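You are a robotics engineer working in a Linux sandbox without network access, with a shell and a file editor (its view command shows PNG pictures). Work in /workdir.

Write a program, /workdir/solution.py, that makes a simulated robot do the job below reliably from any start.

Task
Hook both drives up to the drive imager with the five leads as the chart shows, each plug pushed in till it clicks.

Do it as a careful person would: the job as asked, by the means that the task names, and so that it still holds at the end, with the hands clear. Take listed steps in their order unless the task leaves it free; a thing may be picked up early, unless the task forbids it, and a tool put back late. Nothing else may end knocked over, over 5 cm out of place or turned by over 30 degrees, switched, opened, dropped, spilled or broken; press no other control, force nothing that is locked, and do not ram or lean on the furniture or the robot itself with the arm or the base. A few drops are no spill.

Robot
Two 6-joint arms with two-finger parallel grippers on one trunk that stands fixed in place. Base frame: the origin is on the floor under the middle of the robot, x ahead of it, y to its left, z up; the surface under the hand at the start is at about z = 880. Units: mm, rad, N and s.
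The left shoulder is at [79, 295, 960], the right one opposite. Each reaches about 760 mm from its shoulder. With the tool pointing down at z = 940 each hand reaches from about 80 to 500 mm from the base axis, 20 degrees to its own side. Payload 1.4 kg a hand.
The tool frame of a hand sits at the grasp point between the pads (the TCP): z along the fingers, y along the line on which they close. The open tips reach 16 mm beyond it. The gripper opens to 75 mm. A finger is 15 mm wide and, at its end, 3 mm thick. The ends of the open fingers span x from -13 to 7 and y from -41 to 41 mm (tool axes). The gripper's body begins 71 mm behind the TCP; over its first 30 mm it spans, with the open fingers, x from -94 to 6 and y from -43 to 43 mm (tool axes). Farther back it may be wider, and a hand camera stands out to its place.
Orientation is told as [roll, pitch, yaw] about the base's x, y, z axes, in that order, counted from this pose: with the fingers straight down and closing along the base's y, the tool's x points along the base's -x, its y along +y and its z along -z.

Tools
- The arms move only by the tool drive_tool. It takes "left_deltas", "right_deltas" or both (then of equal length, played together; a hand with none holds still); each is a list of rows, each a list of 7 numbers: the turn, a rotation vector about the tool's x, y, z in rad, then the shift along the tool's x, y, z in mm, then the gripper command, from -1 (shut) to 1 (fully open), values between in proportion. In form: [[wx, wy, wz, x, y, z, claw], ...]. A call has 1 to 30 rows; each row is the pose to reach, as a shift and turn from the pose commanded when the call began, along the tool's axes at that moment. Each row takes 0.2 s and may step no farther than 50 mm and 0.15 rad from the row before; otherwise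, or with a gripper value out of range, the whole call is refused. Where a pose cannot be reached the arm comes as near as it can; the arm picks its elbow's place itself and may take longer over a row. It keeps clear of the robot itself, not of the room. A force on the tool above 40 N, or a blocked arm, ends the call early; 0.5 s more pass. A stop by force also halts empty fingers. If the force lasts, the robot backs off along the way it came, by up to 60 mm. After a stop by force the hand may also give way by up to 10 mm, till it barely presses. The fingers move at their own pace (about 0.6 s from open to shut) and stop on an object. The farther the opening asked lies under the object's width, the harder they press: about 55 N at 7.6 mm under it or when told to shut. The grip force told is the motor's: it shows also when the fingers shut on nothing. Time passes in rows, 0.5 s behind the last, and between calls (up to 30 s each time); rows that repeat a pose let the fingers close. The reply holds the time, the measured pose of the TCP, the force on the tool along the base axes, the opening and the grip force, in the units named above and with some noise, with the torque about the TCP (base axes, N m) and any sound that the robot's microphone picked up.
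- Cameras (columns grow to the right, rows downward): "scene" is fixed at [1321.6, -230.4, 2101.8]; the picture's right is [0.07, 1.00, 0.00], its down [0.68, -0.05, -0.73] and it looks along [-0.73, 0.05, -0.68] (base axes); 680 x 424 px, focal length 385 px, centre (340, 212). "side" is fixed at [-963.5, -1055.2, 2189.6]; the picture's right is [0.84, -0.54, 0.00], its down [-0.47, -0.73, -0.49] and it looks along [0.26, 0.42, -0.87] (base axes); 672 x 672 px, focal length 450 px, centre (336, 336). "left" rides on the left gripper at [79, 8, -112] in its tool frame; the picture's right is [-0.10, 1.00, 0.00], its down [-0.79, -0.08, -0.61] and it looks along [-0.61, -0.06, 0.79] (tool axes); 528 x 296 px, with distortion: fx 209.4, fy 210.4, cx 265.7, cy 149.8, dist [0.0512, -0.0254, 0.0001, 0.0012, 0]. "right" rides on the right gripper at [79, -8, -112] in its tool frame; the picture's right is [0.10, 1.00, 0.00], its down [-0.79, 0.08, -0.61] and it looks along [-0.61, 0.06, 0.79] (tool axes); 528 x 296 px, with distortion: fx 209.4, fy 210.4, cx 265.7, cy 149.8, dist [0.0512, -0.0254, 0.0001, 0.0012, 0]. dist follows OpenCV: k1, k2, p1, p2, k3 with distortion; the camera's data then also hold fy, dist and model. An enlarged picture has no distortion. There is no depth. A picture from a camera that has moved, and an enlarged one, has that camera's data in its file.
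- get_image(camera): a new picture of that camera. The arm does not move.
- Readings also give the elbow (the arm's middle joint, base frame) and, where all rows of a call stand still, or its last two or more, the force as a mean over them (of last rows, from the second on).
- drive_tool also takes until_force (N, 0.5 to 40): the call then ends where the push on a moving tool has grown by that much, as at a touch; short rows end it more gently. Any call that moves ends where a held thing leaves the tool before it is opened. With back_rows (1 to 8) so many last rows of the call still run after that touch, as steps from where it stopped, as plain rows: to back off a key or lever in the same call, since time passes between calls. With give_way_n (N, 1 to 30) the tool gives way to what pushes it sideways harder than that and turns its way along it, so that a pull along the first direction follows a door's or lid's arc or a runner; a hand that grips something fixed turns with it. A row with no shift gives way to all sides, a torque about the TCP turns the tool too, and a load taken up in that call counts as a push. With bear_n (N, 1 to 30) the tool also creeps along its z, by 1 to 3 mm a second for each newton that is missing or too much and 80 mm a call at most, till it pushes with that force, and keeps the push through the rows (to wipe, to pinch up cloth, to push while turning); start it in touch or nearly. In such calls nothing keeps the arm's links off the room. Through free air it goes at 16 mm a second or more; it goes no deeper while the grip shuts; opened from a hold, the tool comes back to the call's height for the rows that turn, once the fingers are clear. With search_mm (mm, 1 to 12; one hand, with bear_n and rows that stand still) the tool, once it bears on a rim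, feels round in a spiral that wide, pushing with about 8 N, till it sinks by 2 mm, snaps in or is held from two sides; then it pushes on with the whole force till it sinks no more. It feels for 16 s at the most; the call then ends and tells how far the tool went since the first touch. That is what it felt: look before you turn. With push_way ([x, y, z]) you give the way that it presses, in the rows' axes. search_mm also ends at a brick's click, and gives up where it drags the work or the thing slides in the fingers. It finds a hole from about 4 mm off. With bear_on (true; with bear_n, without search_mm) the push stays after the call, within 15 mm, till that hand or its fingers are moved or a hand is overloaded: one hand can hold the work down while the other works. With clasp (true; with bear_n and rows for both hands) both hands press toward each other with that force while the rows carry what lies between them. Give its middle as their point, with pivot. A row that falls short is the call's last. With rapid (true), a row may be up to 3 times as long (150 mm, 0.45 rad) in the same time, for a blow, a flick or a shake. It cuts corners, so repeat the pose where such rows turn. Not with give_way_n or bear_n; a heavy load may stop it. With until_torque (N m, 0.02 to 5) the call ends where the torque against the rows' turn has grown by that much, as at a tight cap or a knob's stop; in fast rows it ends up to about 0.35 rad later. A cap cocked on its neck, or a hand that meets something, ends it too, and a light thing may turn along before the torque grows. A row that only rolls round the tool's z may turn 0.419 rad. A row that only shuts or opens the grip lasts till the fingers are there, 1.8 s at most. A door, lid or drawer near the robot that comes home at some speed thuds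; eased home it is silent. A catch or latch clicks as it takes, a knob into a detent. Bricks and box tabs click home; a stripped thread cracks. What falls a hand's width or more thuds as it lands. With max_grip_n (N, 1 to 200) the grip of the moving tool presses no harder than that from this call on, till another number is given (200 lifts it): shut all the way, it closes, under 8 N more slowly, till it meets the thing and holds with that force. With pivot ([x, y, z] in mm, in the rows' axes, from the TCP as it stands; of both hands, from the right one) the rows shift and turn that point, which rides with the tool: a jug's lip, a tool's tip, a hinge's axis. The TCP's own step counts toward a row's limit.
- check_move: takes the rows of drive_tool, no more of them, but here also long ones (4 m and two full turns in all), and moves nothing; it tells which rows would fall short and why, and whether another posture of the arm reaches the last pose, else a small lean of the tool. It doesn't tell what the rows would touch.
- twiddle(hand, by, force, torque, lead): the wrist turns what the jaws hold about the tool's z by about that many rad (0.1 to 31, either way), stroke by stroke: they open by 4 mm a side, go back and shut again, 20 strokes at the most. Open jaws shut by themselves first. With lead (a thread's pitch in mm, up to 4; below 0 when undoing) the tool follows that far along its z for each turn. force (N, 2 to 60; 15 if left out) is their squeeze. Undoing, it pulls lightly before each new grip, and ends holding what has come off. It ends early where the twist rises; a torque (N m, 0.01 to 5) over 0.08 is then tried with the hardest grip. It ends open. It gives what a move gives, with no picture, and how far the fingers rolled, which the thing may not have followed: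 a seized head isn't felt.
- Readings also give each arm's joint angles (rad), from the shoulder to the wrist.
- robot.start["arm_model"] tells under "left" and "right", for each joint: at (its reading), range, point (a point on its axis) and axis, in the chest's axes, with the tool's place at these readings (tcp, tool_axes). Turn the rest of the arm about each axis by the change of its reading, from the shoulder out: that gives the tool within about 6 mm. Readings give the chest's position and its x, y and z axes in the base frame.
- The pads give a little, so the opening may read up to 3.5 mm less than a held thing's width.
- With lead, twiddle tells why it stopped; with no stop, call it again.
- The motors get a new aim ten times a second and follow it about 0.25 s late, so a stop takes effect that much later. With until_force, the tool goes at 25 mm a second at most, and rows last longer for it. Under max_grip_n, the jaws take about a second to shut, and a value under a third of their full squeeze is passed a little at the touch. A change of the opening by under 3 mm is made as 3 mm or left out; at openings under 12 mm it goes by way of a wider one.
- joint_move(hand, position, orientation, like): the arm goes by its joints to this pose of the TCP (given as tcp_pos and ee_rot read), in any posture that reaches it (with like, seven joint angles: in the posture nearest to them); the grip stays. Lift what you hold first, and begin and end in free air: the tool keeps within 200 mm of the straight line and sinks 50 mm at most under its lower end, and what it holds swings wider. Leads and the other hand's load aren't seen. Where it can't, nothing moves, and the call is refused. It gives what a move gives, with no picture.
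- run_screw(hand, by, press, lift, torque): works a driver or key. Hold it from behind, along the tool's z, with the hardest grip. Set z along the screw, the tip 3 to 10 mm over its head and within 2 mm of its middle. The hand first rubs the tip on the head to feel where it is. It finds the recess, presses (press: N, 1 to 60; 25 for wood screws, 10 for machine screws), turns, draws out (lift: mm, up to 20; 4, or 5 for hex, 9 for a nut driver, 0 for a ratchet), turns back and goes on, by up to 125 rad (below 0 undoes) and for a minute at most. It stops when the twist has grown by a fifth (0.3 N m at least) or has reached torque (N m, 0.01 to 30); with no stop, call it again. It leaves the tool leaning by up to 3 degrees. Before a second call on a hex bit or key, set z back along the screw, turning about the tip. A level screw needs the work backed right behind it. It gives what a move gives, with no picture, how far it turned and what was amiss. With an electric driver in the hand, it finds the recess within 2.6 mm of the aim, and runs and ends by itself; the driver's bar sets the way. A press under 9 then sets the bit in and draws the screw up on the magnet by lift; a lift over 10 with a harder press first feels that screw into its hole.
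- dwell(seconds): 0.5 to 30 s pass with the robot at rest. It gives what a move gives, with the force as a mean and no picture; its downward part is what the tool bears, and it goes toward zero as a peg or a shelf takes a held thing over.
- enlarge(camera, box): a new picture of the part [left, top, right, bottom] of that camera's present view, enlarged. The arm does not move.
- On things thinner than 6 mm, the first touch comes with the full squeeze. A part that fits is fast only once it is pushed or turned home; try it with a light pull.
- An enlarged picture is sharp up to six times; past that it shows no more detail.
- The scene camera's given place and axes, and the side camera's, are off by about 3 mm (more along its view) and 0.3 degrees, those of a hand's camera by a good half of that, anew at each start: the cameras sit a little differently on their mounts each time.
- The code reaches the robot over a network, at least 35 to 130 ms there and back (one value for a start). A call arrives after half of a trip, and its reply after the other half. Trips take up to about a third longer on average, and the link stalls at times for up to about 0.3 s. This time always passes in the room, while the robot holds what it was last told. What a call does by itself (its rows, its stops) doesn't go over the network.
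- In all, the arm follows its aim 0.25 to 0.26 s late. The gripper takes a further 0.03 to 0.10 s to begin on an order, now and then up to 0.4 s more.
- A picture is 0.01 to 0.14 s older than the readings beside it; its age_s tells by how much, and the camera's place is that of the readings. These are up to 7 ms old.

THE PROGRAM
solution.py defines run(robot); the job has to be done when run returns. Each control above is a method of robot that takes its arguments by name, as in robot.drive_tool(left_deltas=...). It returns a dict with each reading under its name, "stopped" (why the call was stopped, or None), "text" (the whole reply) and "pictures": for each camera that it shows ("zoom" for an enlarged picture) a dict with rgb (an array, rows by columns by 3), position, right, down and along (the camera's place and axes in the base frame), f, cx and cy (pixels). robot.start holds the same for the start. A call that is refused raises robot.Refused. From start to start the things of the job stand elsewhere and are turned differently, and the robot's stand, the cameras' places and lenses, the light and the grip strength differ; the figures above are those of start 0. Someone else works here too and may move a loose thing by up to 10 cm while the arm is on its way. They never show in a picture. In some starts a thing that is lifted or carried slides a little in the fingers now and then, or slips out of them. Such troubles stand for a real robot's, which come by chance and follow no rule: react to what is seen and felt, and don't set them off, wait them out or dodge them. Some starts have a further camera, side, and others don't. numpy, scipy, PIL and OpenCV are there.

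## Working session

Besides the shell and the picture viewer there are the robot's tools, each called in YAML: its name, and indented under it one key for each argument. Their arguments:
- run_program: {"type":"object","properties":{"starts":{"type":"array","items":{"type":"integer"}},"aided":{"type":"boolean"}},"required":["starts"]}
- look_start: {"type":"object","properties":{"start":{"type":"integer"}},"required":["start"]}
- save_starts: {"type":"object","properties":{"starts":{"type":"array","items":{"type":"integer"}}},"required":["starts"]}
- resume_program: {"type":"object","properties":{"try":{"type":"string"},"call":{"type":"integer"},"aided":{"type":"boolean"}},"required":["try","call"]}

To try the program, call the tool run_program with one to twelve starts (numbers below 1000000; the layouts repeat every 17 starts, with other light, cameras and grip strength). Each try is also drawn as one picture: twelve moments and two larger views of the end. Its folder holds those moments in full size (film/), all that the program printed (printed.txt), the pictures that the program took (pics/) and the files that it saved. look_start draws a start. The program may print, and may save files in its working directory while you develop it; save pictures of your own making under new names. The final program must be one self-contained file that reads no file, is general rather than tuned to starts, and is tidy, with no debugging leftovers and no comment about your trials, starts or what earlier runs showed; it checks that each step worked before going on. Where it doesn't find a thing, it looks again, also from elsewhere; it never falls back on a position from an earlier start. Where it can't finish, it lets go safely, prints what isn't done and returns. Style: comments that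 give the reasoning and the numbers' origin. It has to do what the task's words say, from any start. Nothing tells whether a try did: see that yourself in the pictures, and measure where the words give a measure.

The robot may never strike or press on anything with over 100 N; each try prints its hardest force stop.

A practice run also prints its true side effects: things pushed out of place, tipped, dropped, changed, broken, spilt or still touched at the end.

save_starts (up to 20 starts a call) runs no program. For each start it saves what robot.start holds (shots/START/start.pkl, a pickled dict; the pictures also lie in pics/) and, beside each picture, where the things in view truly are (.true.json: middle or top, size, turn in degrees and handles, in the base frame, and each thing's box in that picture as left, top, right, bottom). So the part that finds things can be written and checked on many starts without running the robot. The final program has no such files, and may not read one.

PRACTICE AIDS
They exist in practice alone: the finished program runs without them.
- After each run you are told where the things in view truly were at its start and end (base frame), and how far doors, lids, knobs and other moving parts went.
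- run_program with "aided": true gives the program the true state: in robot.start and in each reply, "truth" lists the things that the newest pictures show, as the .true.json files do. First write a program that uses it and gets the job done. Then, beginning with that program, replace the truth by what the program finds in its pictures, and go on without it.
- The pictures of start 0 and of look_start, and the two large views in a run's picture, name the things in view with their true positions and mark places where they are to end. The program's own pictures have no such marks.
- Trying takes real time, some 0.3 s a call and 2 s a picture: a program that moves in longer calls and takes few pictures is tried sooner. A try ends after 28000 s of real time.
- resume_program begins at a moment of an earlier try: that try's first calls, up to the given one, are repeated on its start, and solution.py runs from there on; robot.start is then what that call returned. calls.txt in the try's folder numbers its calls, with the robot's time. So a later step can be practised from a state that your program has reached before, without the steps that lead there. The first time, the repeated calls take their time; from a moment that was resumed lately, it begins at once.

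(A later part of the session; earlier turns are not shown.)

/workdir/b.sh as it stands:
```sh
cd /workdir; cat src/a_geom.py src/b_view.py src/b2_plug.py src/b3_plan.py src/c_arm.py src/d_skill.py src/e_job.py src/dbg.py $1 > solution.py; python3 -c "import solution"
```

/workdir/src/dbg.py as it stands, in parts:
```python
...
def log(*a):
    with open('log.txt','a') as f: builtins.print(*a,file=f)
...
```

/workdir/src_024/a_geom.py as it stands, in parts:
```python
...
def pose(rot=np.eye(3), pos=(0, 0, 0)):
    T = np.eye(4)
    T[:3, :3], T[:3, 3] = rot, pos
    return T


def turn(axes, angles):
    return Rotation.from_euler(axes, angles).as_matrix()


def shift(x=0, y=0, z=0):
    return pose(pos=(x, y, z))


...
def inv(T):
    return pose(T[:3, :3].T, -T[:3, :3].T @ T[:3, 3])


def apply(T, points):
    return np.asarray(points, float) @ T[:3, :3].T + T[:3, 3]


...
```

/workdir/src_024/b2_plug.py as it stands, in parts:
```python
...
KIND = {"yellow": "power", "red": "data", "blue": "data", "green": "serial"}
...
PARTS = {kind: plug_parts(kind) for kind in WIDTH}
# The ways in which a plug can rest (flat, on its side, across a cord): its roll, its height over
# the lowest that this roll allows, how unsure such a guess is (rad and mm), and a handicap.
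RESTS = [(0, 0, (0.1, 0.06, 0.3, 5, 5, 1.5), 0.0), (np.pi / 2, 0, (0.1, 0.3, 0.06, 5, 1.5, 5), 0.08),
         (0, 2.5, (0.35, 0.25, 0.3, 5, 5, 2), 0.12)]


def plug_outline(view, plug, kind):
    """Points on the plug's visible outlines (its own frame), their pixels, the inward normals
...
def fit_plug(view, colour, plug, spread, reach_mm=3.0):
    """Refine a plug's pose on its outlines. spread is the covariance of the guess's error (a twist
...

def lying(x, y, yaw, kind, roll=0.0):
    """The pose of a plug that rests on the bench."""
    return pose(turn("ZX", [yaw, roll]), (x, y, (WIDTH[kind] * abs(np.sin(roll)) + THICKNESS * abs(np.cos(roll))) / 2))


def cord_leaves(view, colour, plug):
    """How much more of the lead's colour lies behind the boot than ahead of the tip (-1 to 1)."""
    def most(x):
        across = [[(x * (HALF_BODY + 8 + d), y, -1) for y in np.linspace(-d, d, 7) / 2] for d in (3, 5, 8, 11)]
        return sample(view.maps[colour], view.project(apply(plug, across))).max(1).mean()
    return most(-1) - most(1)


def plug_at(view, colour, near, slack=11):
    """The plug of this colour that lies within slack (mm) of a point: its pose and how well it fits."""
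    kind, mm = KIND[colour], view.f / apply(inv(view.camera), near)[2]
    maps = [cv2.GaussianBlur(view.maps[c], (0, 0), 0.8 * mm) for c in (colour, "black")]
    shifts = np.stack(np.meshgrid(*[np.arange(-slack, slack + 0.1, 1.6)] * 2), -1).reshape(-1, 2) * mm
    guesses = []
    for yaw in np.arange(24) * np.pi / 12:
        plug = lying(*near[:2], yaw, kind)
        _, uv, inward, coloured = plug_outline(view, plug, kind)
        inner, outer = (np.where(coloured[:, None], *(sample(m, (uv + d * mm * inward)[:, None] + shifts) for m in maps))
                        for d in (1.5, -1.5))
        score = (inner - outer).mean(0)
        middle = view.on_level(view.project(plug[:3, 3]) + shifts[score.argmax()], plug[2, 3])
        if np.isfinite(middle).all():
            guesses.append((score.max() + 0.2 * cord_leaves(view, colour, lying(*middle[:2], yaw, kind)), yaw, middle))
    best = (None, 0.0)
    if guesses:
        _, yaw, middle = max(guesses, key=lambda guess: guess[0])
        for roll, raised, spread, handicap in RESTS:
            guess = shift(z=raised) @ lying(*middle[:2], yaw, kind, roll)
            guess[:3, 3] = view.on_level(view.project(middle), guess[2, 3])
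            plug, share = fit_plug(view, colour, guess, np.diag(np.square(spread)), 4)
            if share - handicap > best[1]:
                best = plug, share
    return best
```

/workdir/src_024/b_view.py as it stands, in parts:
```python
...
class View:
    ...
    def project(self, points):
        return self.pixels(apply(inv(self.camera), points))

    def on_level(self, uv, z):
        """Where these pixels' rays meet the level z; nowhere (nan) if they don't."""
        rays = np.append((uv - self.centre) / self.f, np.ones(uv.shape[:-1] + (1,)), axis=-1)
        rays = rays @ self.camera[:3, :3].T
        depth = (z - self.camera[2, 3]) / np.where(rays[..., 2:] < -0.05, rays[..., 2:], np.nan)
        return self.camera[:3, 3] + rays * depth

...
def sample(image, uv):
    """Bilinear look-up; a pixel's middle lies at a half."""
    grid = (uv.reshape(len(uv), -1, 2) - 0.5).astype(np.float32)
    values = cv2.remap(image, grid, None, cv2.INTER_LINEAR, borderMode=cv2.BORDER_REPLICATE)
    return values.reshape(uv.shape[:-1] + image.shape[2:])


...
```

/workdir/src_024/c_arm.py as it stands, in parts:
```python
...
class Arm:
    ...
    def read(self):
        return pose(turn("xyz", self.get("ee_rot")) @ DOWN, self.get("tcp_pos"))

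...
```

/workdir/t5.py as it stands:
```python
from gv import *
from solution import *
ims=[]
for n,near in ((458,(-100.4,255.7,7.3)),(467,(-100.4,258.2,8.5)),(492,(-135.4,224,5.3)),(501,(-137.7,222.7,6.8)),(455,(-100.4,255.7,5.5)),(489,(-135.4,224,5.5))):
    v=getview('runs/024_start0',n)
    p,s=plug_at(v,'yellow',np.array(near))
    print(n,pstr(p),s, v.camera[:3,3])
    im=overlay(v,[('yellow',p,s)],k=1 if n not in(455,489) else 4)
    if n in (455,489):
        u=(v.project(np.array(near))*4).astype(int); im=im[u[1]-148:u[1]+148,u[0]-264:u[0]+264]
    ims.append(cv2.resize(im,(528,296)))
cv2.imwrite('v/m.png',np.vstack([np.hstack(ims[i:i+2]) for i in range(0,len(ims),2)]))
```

View /workdir/v/m.png

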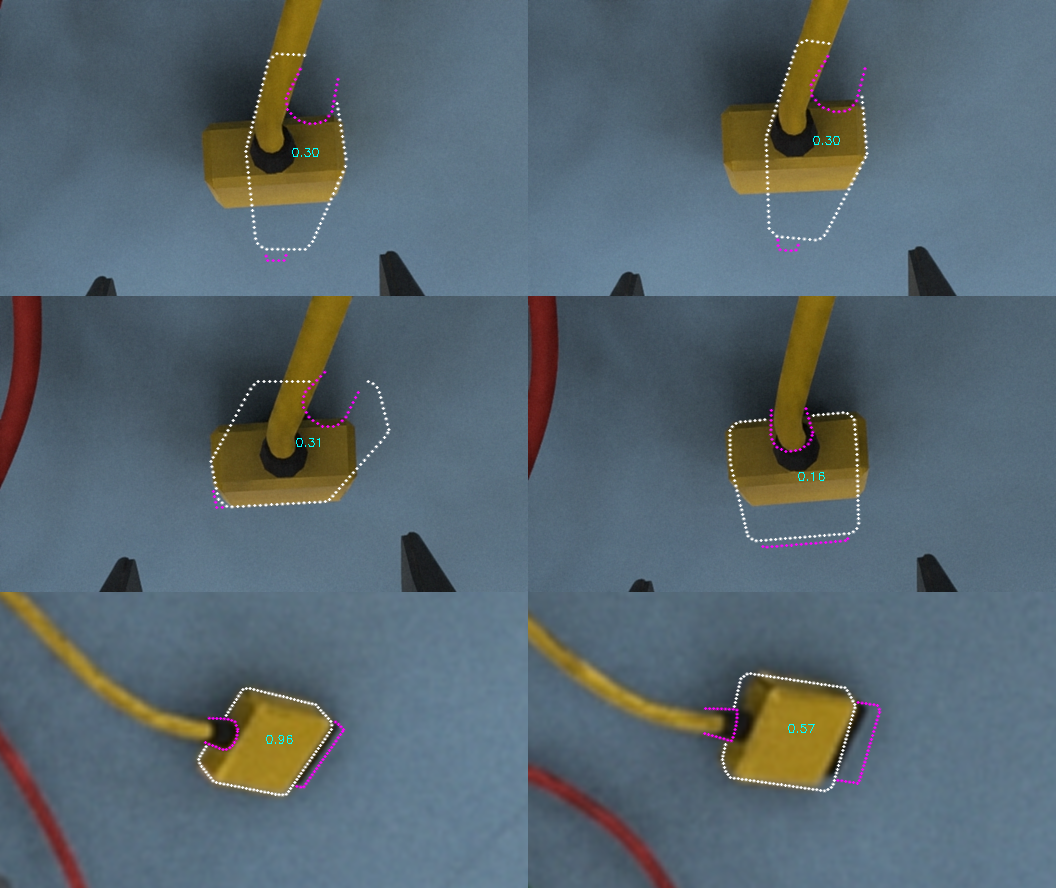

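```bash
cd /workdir; cat > cs.py <<'EOF'
import sys,glob,re,numpy as np
for run in sorted(sum([glob.glob(f'runs/{a}_*') for a in sys.argv[1:]],[])):
    L=open(run+'/log.txt').read().split('\n')
    for i,l in enumerate(L):
        if l.startswith('CARRY ') and 'by' in l:
            m=re.match(r'CARRY (\w+) \[(.*?)\] by (\w+) at \[(.*?)\] longer ([\d.]+) lean ([\d.]+) to (-?[\d.]+)',l); y=float(m[7])
            j=next((j for j in range(i,len(L)) if ' seen ' in L[j]),None)
            if j is None: continue
            blk='\n'.join(L[i:j]); w=re.findall(r'shut.* w ([\d.]+)',blk)
            j2=j
            while j2+1<len(L) and (' seen ' in L[j2+1] or 'cal fit' in L[j2+1] or 'calibrate' in L[j2+1]): j2+=1
            j2=max(k for k in range(j,j2+1) if ' seen ' in L[k])
            best=None
            for part in L[j2].split(' seen ')[1].split('|'):
                if part.split()[:1]==[m[1]]:
                    P=np.array([[int(a) for a in t] for t in re.findall(r'\((-?\d+),(-?\d+),(-?\d+)',part)])
                    if best is None or abs(P[:,1].mean()-y)<abs(best[0][:,1].mean()-y): best=(P,part)
            s='FAILED' if 'CARRY FAILED' in blk else ''
            if best is not None:
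                P=best[0][np.argsort(-best[0][:,1])]; s+=f" off {P[:,1].mean()-y:4.0f} gap {np.ptp(P[:,1]):3d} x {P[:,0]} h {P[:,2]} {'SIDE' if 'SIDE' in best[1] else ''}"
            print(run[5:].replace('_start','/'),m[1][0],m[3][0].upper(),'at',np.array(m[4].split(),float).round().astype(int),'lg',m[5][:3],'ln',m[6],'w',w[:1],'to',int(y),s)
EOF
python3 cs.py 023 024
```

```text
023/1 b R at [-252  105] lg 150 ln 0.14 w [] to -258 FAILED off  362 gap  56 x [ -99 -102] h [-2 -1] 
023/1 b R at [-251  105] lg 150 ln 0.14 w [] to -258 FAILED off  362 gap  57 x [ -99 -101] h [-2 -2] 
023/1 b R at [-233  139] lg 186 ln 0.26 w ['1.6'] to -258  off   53 gap  16 x [-130  -70] h [22 46] 
023/1 y L at [-173  364] lg 162 ln 0.0 w ['18.4'] to 168 FAILED off  115 gap  44 x [-29 -66] h [-37 -31] 
023/1 y L at [-174  363] lg 162 ln 0.0 w ['2.2'] to 168  off  -19 gap  74 x [-54 -89] h [ -4 -11] 
023/1 b R at [-194 -313] lg 150 ln 0.0 w ['1.6'] to -270  off    1 gap  54 x [-91 -75] h [-16   1] 
023/1 y R at [ -72 -362] lg 162 ln 0.0 w ['2.2'] to -114  off   16 gap  83 x [-97 -69] h [11  4] 
023/14 b R at [-189  152] lg 150 ln 0.03 w ['2.2'] to -258  off    3 gap  68 x [-76 -71] h [ 1 -5] 
023/14 y L at [ -3 373] lg 150 ln 0.0 w ['1.7'] to 168  off   -0 gap  73 x [-73 -71] h [ 3 -2] 
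023/14 y R at [ -52 -361] lg 162 ln 0.0 w ['2.0'] to -114  off   24 gap  90 x [-88 -49] h [18  5] 
023/4 b L at [-257  143] lg 162 ln 0.0 w ['2.0'] to 288  off  -40 gap  51 x [-71 -84] h [-24 -16] 
023/4 b L at [-217  302] lg 150 ln 0.0 w ['2.0'] to 288  off    1 gap  94 x [-72 -65] h [ 6 -5] 
023/4 b L at [-217  288] lg 150 ln 0.0 w ['2.5'] to 300  off   -6 gap  84 x [-74 -71] h [ 0 -5] 
023/4 b L at [-221  296] lg 150 ln 0.0 w ['2.5'] to 300  off    3 gap  78 x [-72 -73] h [3 0] 
023/4 b L at [-221  301] lg 150 ln 0.0 w ['2.8'] to 300  off  -84 gap 171 x [ -69 -203] h [ -9 -86] 
023/4 y L at [-100  419] lg 150 ln 0.0 w ['2.2'] to 402  off   -7 gap  80 x [-57 -80] h [ 2 -2] 
023/4 y L at [-216  414] lg 150 ln 0.0 w ['2.2'] to 414  off  -20 gap  81 x [-61 -77] h [-2 -8] 
023/4 y L at [-217  416] lg 150 ln 0.0 w ['2.2'] to 390  off  -17 gap  78 x [-62 -77] h [-2 -8] 
023/4 y L at [-218  396] lg 150 ln 0.0 w ['2.5'] to 402  off  -16 gap  79 x [-61 -74] h [-2 -7] 
023/4 y L at [-216  404] lg 150 ln 0.0 w ['14.0'] to 414 FAILED off  -26 gap  79 x [-62 -78] h [-1 -6] 
023/4 y L at [-218  409] lg 150 ln 0.0 w ['2.5'] to 414  off  -12 gap  81 x [-63 -75] h [ 0 -5] 
023/4 y L at [-218  417] lg 150 ln 0.0 w ['2.2'] to 402  off  -16 gap  83 x [-59 -75] h [-1 -8] 
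023/4 y R at [-182 -296] lg 150 ln 0.0 w ['2.2'] to -114  off    6 gap  77 x [-74 -70] h [5 0] 
023/4 b R at [-230  297] lg 150 ln 0.66 w ['1.8'] to -258  off   -6 gap  49 x [-61 -61] h [2 6] 
023/8 b R at [-240  134] lg 150 ln 0.07 w ['1.9'] to -258  off    6 gap  57 x [-76 -65] h [-1 -3] 
023/8 y L at [-139  337] lg 150 ln 0.0 w ['1.7'] to 168  off  -21 gap  72 x [-59 -81] h [-5 -9] 
023/8 y R at [ -33 -391] lg 186 ln 0.0 w ['2.1'] to -114  off   55 gap  74 x [-129  -47] h [36 21] 
023/8 y R at [-191 -143] lg 150 ln 0.0 w ['1.9'] to -126  off  -12 gap  67 x [-72 -70] h [-13  -6] 
024/0 b R at [-227  110] lg 150 ln 0.14 w ['2.4'] to -288  off    0 gap  68 x [-72 -71] h [ 2 -2] 
024/0 y L at [-186  274] lg 150 ln 0.0 w ['2.2'] to 294  off   -4 gap  80 x [-67 -67] h [ 4 -3] 
024/0 y L at [-217  290] lg 150 ln 0.0 w ['2.0'] to 354  off  -39 gap  20 x [-143  -76] h [62  0] SIDE
024/0 y L at [-219  358] lg 150 ln 0.0 w ['2.0'] to 366  off  -28 gap  84 x [-75 -82] h [-10 -12] 
024/0 y L at [-222  363] lg 150 ln 0.0 w ['2.2'] to 354  off  -17 gap  84 x [-67 -78] h [-2 -7] 
024/0 y L at [-218  356] lg 150 ln 0.0 w ['1.9'] to 366  off  -18 gap  67 x [-68 -77] h [-11  -6] 
024/0 y L at [-218  370] lg 150 ln 0.0 w ['2.4'] to 354  off  -15 gap  86 x [-66 -76] h [-2 -9] 
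024/0 y L at [-216  357] lg 150 ln 0.0 w ['2.2'] to 366  off  -14 gap  80 x [-65 -77] h [-3 -6] 
024/0 y L at [-217  370] lg 150 ln 0.0 w ['1.9'] to 378  off  -28 gap  63 x [-65 -77] h [-16  -8] 
024/0 y L at [-215  381] lg 150 ln 0.0 w ['2.2'] to 342  off  -16 gap  83 x [-67 -78] h [-1 -6] 
024/0 y L at [-218  343] lg 150 ln 0.0 w ['2.0'] to 378  off  -12 gap  77 x [-66 -76] h [-2 -3] 
024/0 r L at [-181 -195] lg 150 ln 0.04 w ['2.0'] to 252  off   -9 gap  76 x [-70 -72] h [ 1 -4] 
024/0 y R at [  85 -352] lg 150 ln 0.0 w ['2.2'] to -114  off   10 gap  74 x [-74 -66] h [8 2] 
024/12 y R at [-172 -334] lg 150 ln 0.0 w ['2.2'] to -360  off    5 gap  80 x [-75 -67] h [ 3 -5] 
024/12 r L at [-209 -155] lg 150 ln 0.05 w ['2.2'] to 258  off   23 gap 106 x [-80 -64] h [24 -1] 
024/12 y R at [-221 -358] lg 150 ln 0.0 w ['1.9'] to -114  off   10 gap  96 x [-74 -55] h [13 -1] 
024/12 b R at [-229  101] lg 150 ln 0.0 w ['1.9'] to -270  off    6 gap  69 x [-73 -65] h [ 1 -4] 
024/12 r L at [-179   83] lg 150 ln 0.0 w ['2.2'] to 270  off  -15 gap  82 x [-69 -80] h [ 0 -7] 
024/12 y L at [ 49 424] lg 150 ln 0.0 w ['2.2'] to 294  off   -6 gap  76 x [-64 -72] h [ 1 -3] 
024/15 r L at [-255   13] lg 210 ln 0.0 w ['2.0'] to 288  off  -81 gap  50 x [ -42 -145] h [-35 -57] 
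024/15 b R at [-179  106] lg 150 ln 0.49 w ['0.0'] to -270 FAILED off  448 gap  49 x [-48 -34] h [30 32] 
024/15 r L at [-178  324] lg 150 ln 0.0 w ['2.0'] to 300  off  -21 gap  68 x [-77 -82] h [-13  -6] 
024/15 b R at [-176  136] lg 174 ln 0.6 w ['1.2'] to -270 FAILED off   46 gap  71 x [-204  -62] h [96 43] 
024/15 y L at [ 28 343] lg 150 ln 0.0 w ['2.0'] to 294  off  -19 gap  76 x [-65 -80] h [-2 -6] 
024/15 y R at [-148 -371] lg 162 ln 0.0 w ['2.6'] to -96  off    8 gap  65 x [-74 -55] h [8 6] 
024/15 b R at [-198 -350] lg 150 ln 0.0 w ['2.0'] to -270  off  -10 gap  47 x [-71 -74] h [-5  0] 
024/3 g L at [-225   23] lg 150 ln 0.0 w ['2.0'] to 198  off    2 gap  71 x [-78 -71] h [-2 -1] 
024/3 b R at [-191   10] lg 150 ln 0.0 w ['2.0'] to -270  off    4 gap  71 x [-75 -72] h [ 2 -3] 
024/3 r L at [-222  -96] lg 150 ln 0.0 w ['2.0'] to 258  off   -6 gap  81 x [-74 -79] h [ 2 -6] 
024/3 y L at [ 52 371] lg 162 ln 0.0 w ['2.0'] to 294  off  -12 gap  69 x [-57 -91] h [-2  3] 
024/3 y R at [ 114 -404] lg 210 ln 0.41 w ['0.8'] to -114 FAILED off -258 gap  45 x [210 239] h [37 29] 
024/3 y R at [ 104 -410] lg 198 ln 0.37 w ['2.0'] to -114  off   30 gap  42 x [-104  -49] h [20 25] 
024/4 r L at [-198 -204] lg 150 ln 0.22 w ['2.8'] to 264  off   40 gap 137 x [-95 -70] h [40  0] 
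024/4 y R at [-183 -295] lg 150 ln 0.0 w ['2.2'] to -138  off   -2 gap  73 x [-68 -63] h [ 3 -2] 
024/4 b R at [-256  155] lg 150 ln 0.1 w ['2.0'] to -270  off    5 gap  62 x [-69 -65] h [ 0 -3] 
024/4 r L at [-219  266] lg 150 ln 0.0 w ['2.2'] to 276  off   -1 gap  90 x [-69 -79] h [ 7 -4] 
024/4 y L at [-87 442] lg 150 ln 0.0 w ['2.2'] to 294  off  -10 gap  81 x [-63 -78] h [ 0 -6] 
024/8 b R at [-240  133] lg 150 ln 0.07 w ['2.3'] to -270  off   10 gap  57 x [-75 -64] h [-2 -3] 
024/8 r L at [-247 -104] lg 150 ln 0.0 w ['0.0'] to 258 FAILED off -386 gap  55 x [ -97 -106] h [-8 -8] 
024/8 r L at [-247 -104] lg 150 ln 0.0 w ['2.1'] to 258  off   -8 gap  74 x [-66 -80] h [ 0 -1] 
024/8 y L at [-139  338] lg 150 ln 0.0 w ['1.9'] to 294  off   -2 gap  78 x [-65 -70] h [ 5 -3] 
024/8 y R at [ -33 -391] lg 186 ln 0.0 w ['2.1'] to -114  off   50 gap  70 x [-125  -46] h [37 21] 
```

```bash
cd /workdir; cat > ps.py <<'EOF'
import sys,glob,re,numpy as np
rows=[]
for run in sorted(sum([glob.glob(f'runs/{a}_*') for a in sys.argv[1:]],[])):
    L=open(run+'/log.txt').read().split('\n'); cur=None
    for l in L:
        if l.startswith('PLUG'): name=run[5:].replace('_start','/')+' '+l.split()[1][0]+re.search(r'to (-?\d+)',l)[1]
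        if l.startswith('    tip'):
            m=re.match(r'\s+tip \[(.*?)\] ypr \[(.*?)\] miss \[(.*?)\]',l); tip=[np.array(g.split(),float) for g in m.groups()]
        if l.startswith('   push'):
            f=int(l.split()[1]); d=float(re.search(r' (-?[\d.]+) \[',l)[1]); sn='snap' in l
            if f==18: cur=[name,tip,[],False]; rows.append(cur)
            cur[2].append(d); cur[3]=sn
ok=[r for r in rows if r[3]]
print(len(rows),len(ok))
print('first depth of ok, later snap',np.sort([r[2][0] for r in ok if len(r[2])>1]))
print('tip x before push (ok)',np.sort([r[1][0][0] for r in ok])[[0,1,2,3,5,10,20,40,-1]])
for r in rows:
    if not r[3] or len(r[2])>3: print(r[0],r[1],r[2],r[3])
EOF
python3 ps.py 023 024
```

```text
107 94
first depth of ok, later snap [0.1 0.5 1.1 1.2 1.2 1.3 1.3 1.4 1.4 1.6 1.7 1.7 1.8 1.8 1.9 1.9 1.9 2.
 2.1 2.1 2.1 2.1 2.2 2.3 2.7 2.8 2.8 2.9 2.9 3.  3.1 3.1 3.1 3.2 3.3 3.4
 3.4 3.4 3.4 3.4 3.4 3.5 3.5 3.5 3.7 3.8 4.  4.1 4.1 4.1 4.2 4.2 4.3 4.4
 4.4 4.5 4.8 4.8 5.  5.  5.4 5.4 5.4 5.5 5.6 6.3 6.3 6.9 7.1 7.5 7.8]
tip x before push (ok) [-1.4 -0.7 -0.5 -0.5 -0.4 -0.1  0.2  0.7  5.2]
023/1 b-229 [array([5.4, 0.4, 0.4]), array([ 0.5, -2.7, -0.7]), array([0.15, 2.72])] [6.3, 7.6, 6.7, 7.2] False
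023/1 b-229 [array([6.2, 0.1, 0.2]), array([-1. , -2.7, -0.7]), array([-0.15,  2.94])] [8.1, 8.9, 8.1, 8.7] False
023/14 g3 [array([ 1.4, -0.4, -0.4]), array([-0.6, -0.8,  0.8]), array([-0.49, -0.06])] [5.2, 5.3, 5.3, 3.8] False
023/4 b-229 [array([ 8.4,  0.1, -0.3]), array([ 0.8, -5.2, -2.8]), array([0.54, 3.16])] [9.4, 11.4, 10.9, 11.3] False
023/8 r43 [array([ 0.8, -0.3, -0.2]), array([ 0.1, -0. ,  0. ]), array([-0.3 , -0.16])] [2.3, 3.9, 3.7, 2.1] False
023/8 y-45 [array([ 3.6,  0.7, -2.2]), array([-0.2, -0.6,  0.6]), array([ 0.62, -1.34])] [3.6, 3.4, -9.4, 3.0] False
024/0 y-45 [array([ 0.7,  1.2, -0.1]), array([-0.1, -0.8,  0.5]), array([ 1.24, -0.16])] [2.4, 2.6, 4.8, 5.1] False
024/0 b-229 [array([ 8.1, -0.3, -0.5]), array([ 0.5, -1.8,  0.6]), array([0.08, 2.89])] [10.2, 11.0, 10.3, 10.6] False
024/12 r43 [array([-0.4,  0.2,  2.6]), array([0.2, 0.4, 0.9]), array([0.15, 1.32])] [0.1, -0.6, -22.2, -2.6] False
024/12 b-229 [array([ 8.3,  0.2, -0.5]), array([-0.6, -1.6,  0.1]), array([-0.23,  2.9 ])] [10.4, 10.8, 10.7, 10.4] False
024/4 b-229 [array([ 8. , -0.9, -0.5]), array([-0.8, -2.8,  0.3]), array([-0.41,  2.86])] [11.1, 11.3, 10.1, 11.1] False
024/8 y-45 [array([ 3.8, -0.4, -1.5]), array([-0.5, -0.6,  0.8]), array([-0.58, -0.21])] [5.4, 7.3, 7.2, 10.3] True
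024/8 b-229 [array([ 2. , -0.5, -0.7]), array([ 0.7, -0.5, -1.8]), array([-0.61, -0.11])] [6.2, 6.7, 5.4, 9.4] False
024/8 b-229 [array([ 6.3,  0.1, -0. ]), array([ 0.7, -1.2, -0.1]), array([0.45, 2.56])] [7.3, 8.6, 8.2, 7.5] False
```

```bash
cd /workdir; python3 - <<'EOF'
import re
def sub(f,a,b,cnt=1):
    s=open(f).read(); assert s.count(a)>=1,(f,a); assert cnt!=1 or s.count(a)==1,(f,a,s.count(a)); open(f,'w').write(s.replace(a,b))
f='src/b2_plug.py'
sub(f,'''# The ways in which a plug can rest (flat, on its side, across a cord): its roll, its height over
# the lowest that this roll allows, how unsure such a guess is (rad and mm), and a handicap.
RESTS = [(0, 0, (0.1, 0.06, 0.3, 5, 5, 1.5), 0.0), (np.pi / 2, 0, (0.1, 0.3, 0.06, 5, 1.5, 5), 0.08),
         (0, 2.5, (0.35, 0.25, 0.3, 5, 5, 2), 0.12)]
''','''# The ways in which a plug can rest: its roll and pitch, its height over the lowest that these allow,
# how unsure such a guess is (rad and mm), and a handicap.
RESTS = [(0, 0, 0, (0.1, 0.06, 0.3, 5, 5, 1.5), 0.0),              # flat
         (np.pi / 2, 0, 0, (0.1, 0.3, 0.06, 5, 1.5, 5), 0.08),     # on its side
         (0, 0.42, 0, (0.2, 0.2, 0.3, 4, 5, 3), 0.08),             # on its tip, held up by the cord
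         (0, 0, 2.5, (0.35, 0.25, 0.3, 5, 5, 2), 0.12)]            # across a cord
''')
s=open(f).read()
a=s.index('def lying('); b=s.index('def cord_leaves')
s=s[:a]+'''def lying(x, y, yaw, kind, roll=0.0, pitch=0.0):
    """The pose of a plug that rests on the bench."""
    rot = turn("ZYX", [yaw, pitch, roll])
    return pose(rot, (x, y, -(np.vstack(PARTS[kind]) @ rot[2]).min()))


'''+s[b:]
a=s.index('def plug_at(')
s=s[:a]+'''def plug_at(view, colour, near, yaws=np.arange(24) * np.pi / 12):
    """The plug of this colour that lies within 11 mm of a point: its pose and how well it fits."""
    kind, mm = KIND[colour], view.f / apply(inv(view.camera), near)[2]
    maps = [cv2.GaussianBlur(view.maps[c], (0, 0), 0.8 * mm) for c in (colour, "black")]
    shifts = np.stack(np.meshgrid(*[np.arange(-11, 11.3, 1.6)] * 2), -1).reshape(-1, 2) * mm

    def best_shifted(plug):
        _, uv, inward, coloured = plug_outline(view, plug, kind)
        inner, outer = (np.where(coloured[:, None], *(sample(m, (uv + d * mm * inward)[:, None] + shifts) for m in maps))
                        for d in (1.5, -1.5))
        score = (inner - outer).mean(0)
        middle = view.on_level(view.project(plug[:3, 3]) + shifts[score.argmax()], plug[2, 3])
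        plug = pose(plug[:3, :3], middle if np.isfinite(middle).all() else plug[:3, 3])
        return score.max() + 0.2 * cord_leaves(view, colour, plug), plug

    best = (None, 0.0)
    for roll, pitch, raised, spread, handicap in RESTS:
        if best[1] + handicap < 1:
            guesses = [shift(z=raised) @ lying(*near[:2], yaw, kind, roll, pitch) for yaw in yaws]
            _, guess = max(map(best_shifted, guesses), key=lambda found: found[0])
            plug, share = fit_plug(view, colour, guess, np.diag(np.square(spread)), 4)
            if share - handicap > best[1]:
                best = plug, share
    return best
'''
open(f,'w').write(s)
EOF
sh b.sh; python3 t5.py
```

```text
458 [-101.7  255.2   12.3] ypr [60.3 26.9  0.2] 0.9587628865979382 [-167.09  143.13  111.04]
467 [-101.8  255.    12.3] ypr [60.4 26.9  0.3] 0.9791666666666666 [-162.26  141.6   113.63]
492 [-139.1  222.1   12. ] ypr [65.7 28.1 -0. ] 0.9285714285714286 [-190.47  105.87  105.29]
501 [-138.9  222.3   12.1] ypr [65.7 27.9 -0. ] 0.9381443298969072 [-195.79  108.1   112.26]
455 [-101.1  255.3    8.6] ypr [61.3 23.9  2.5] 0.9635036496350365 [-280.81  178.56  371.98]
489 [-138.9  222.5    8.7] ypr [66.1 26.9  0.8] 0.9857142857142858 [-281.94  176.19  372.15]
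```

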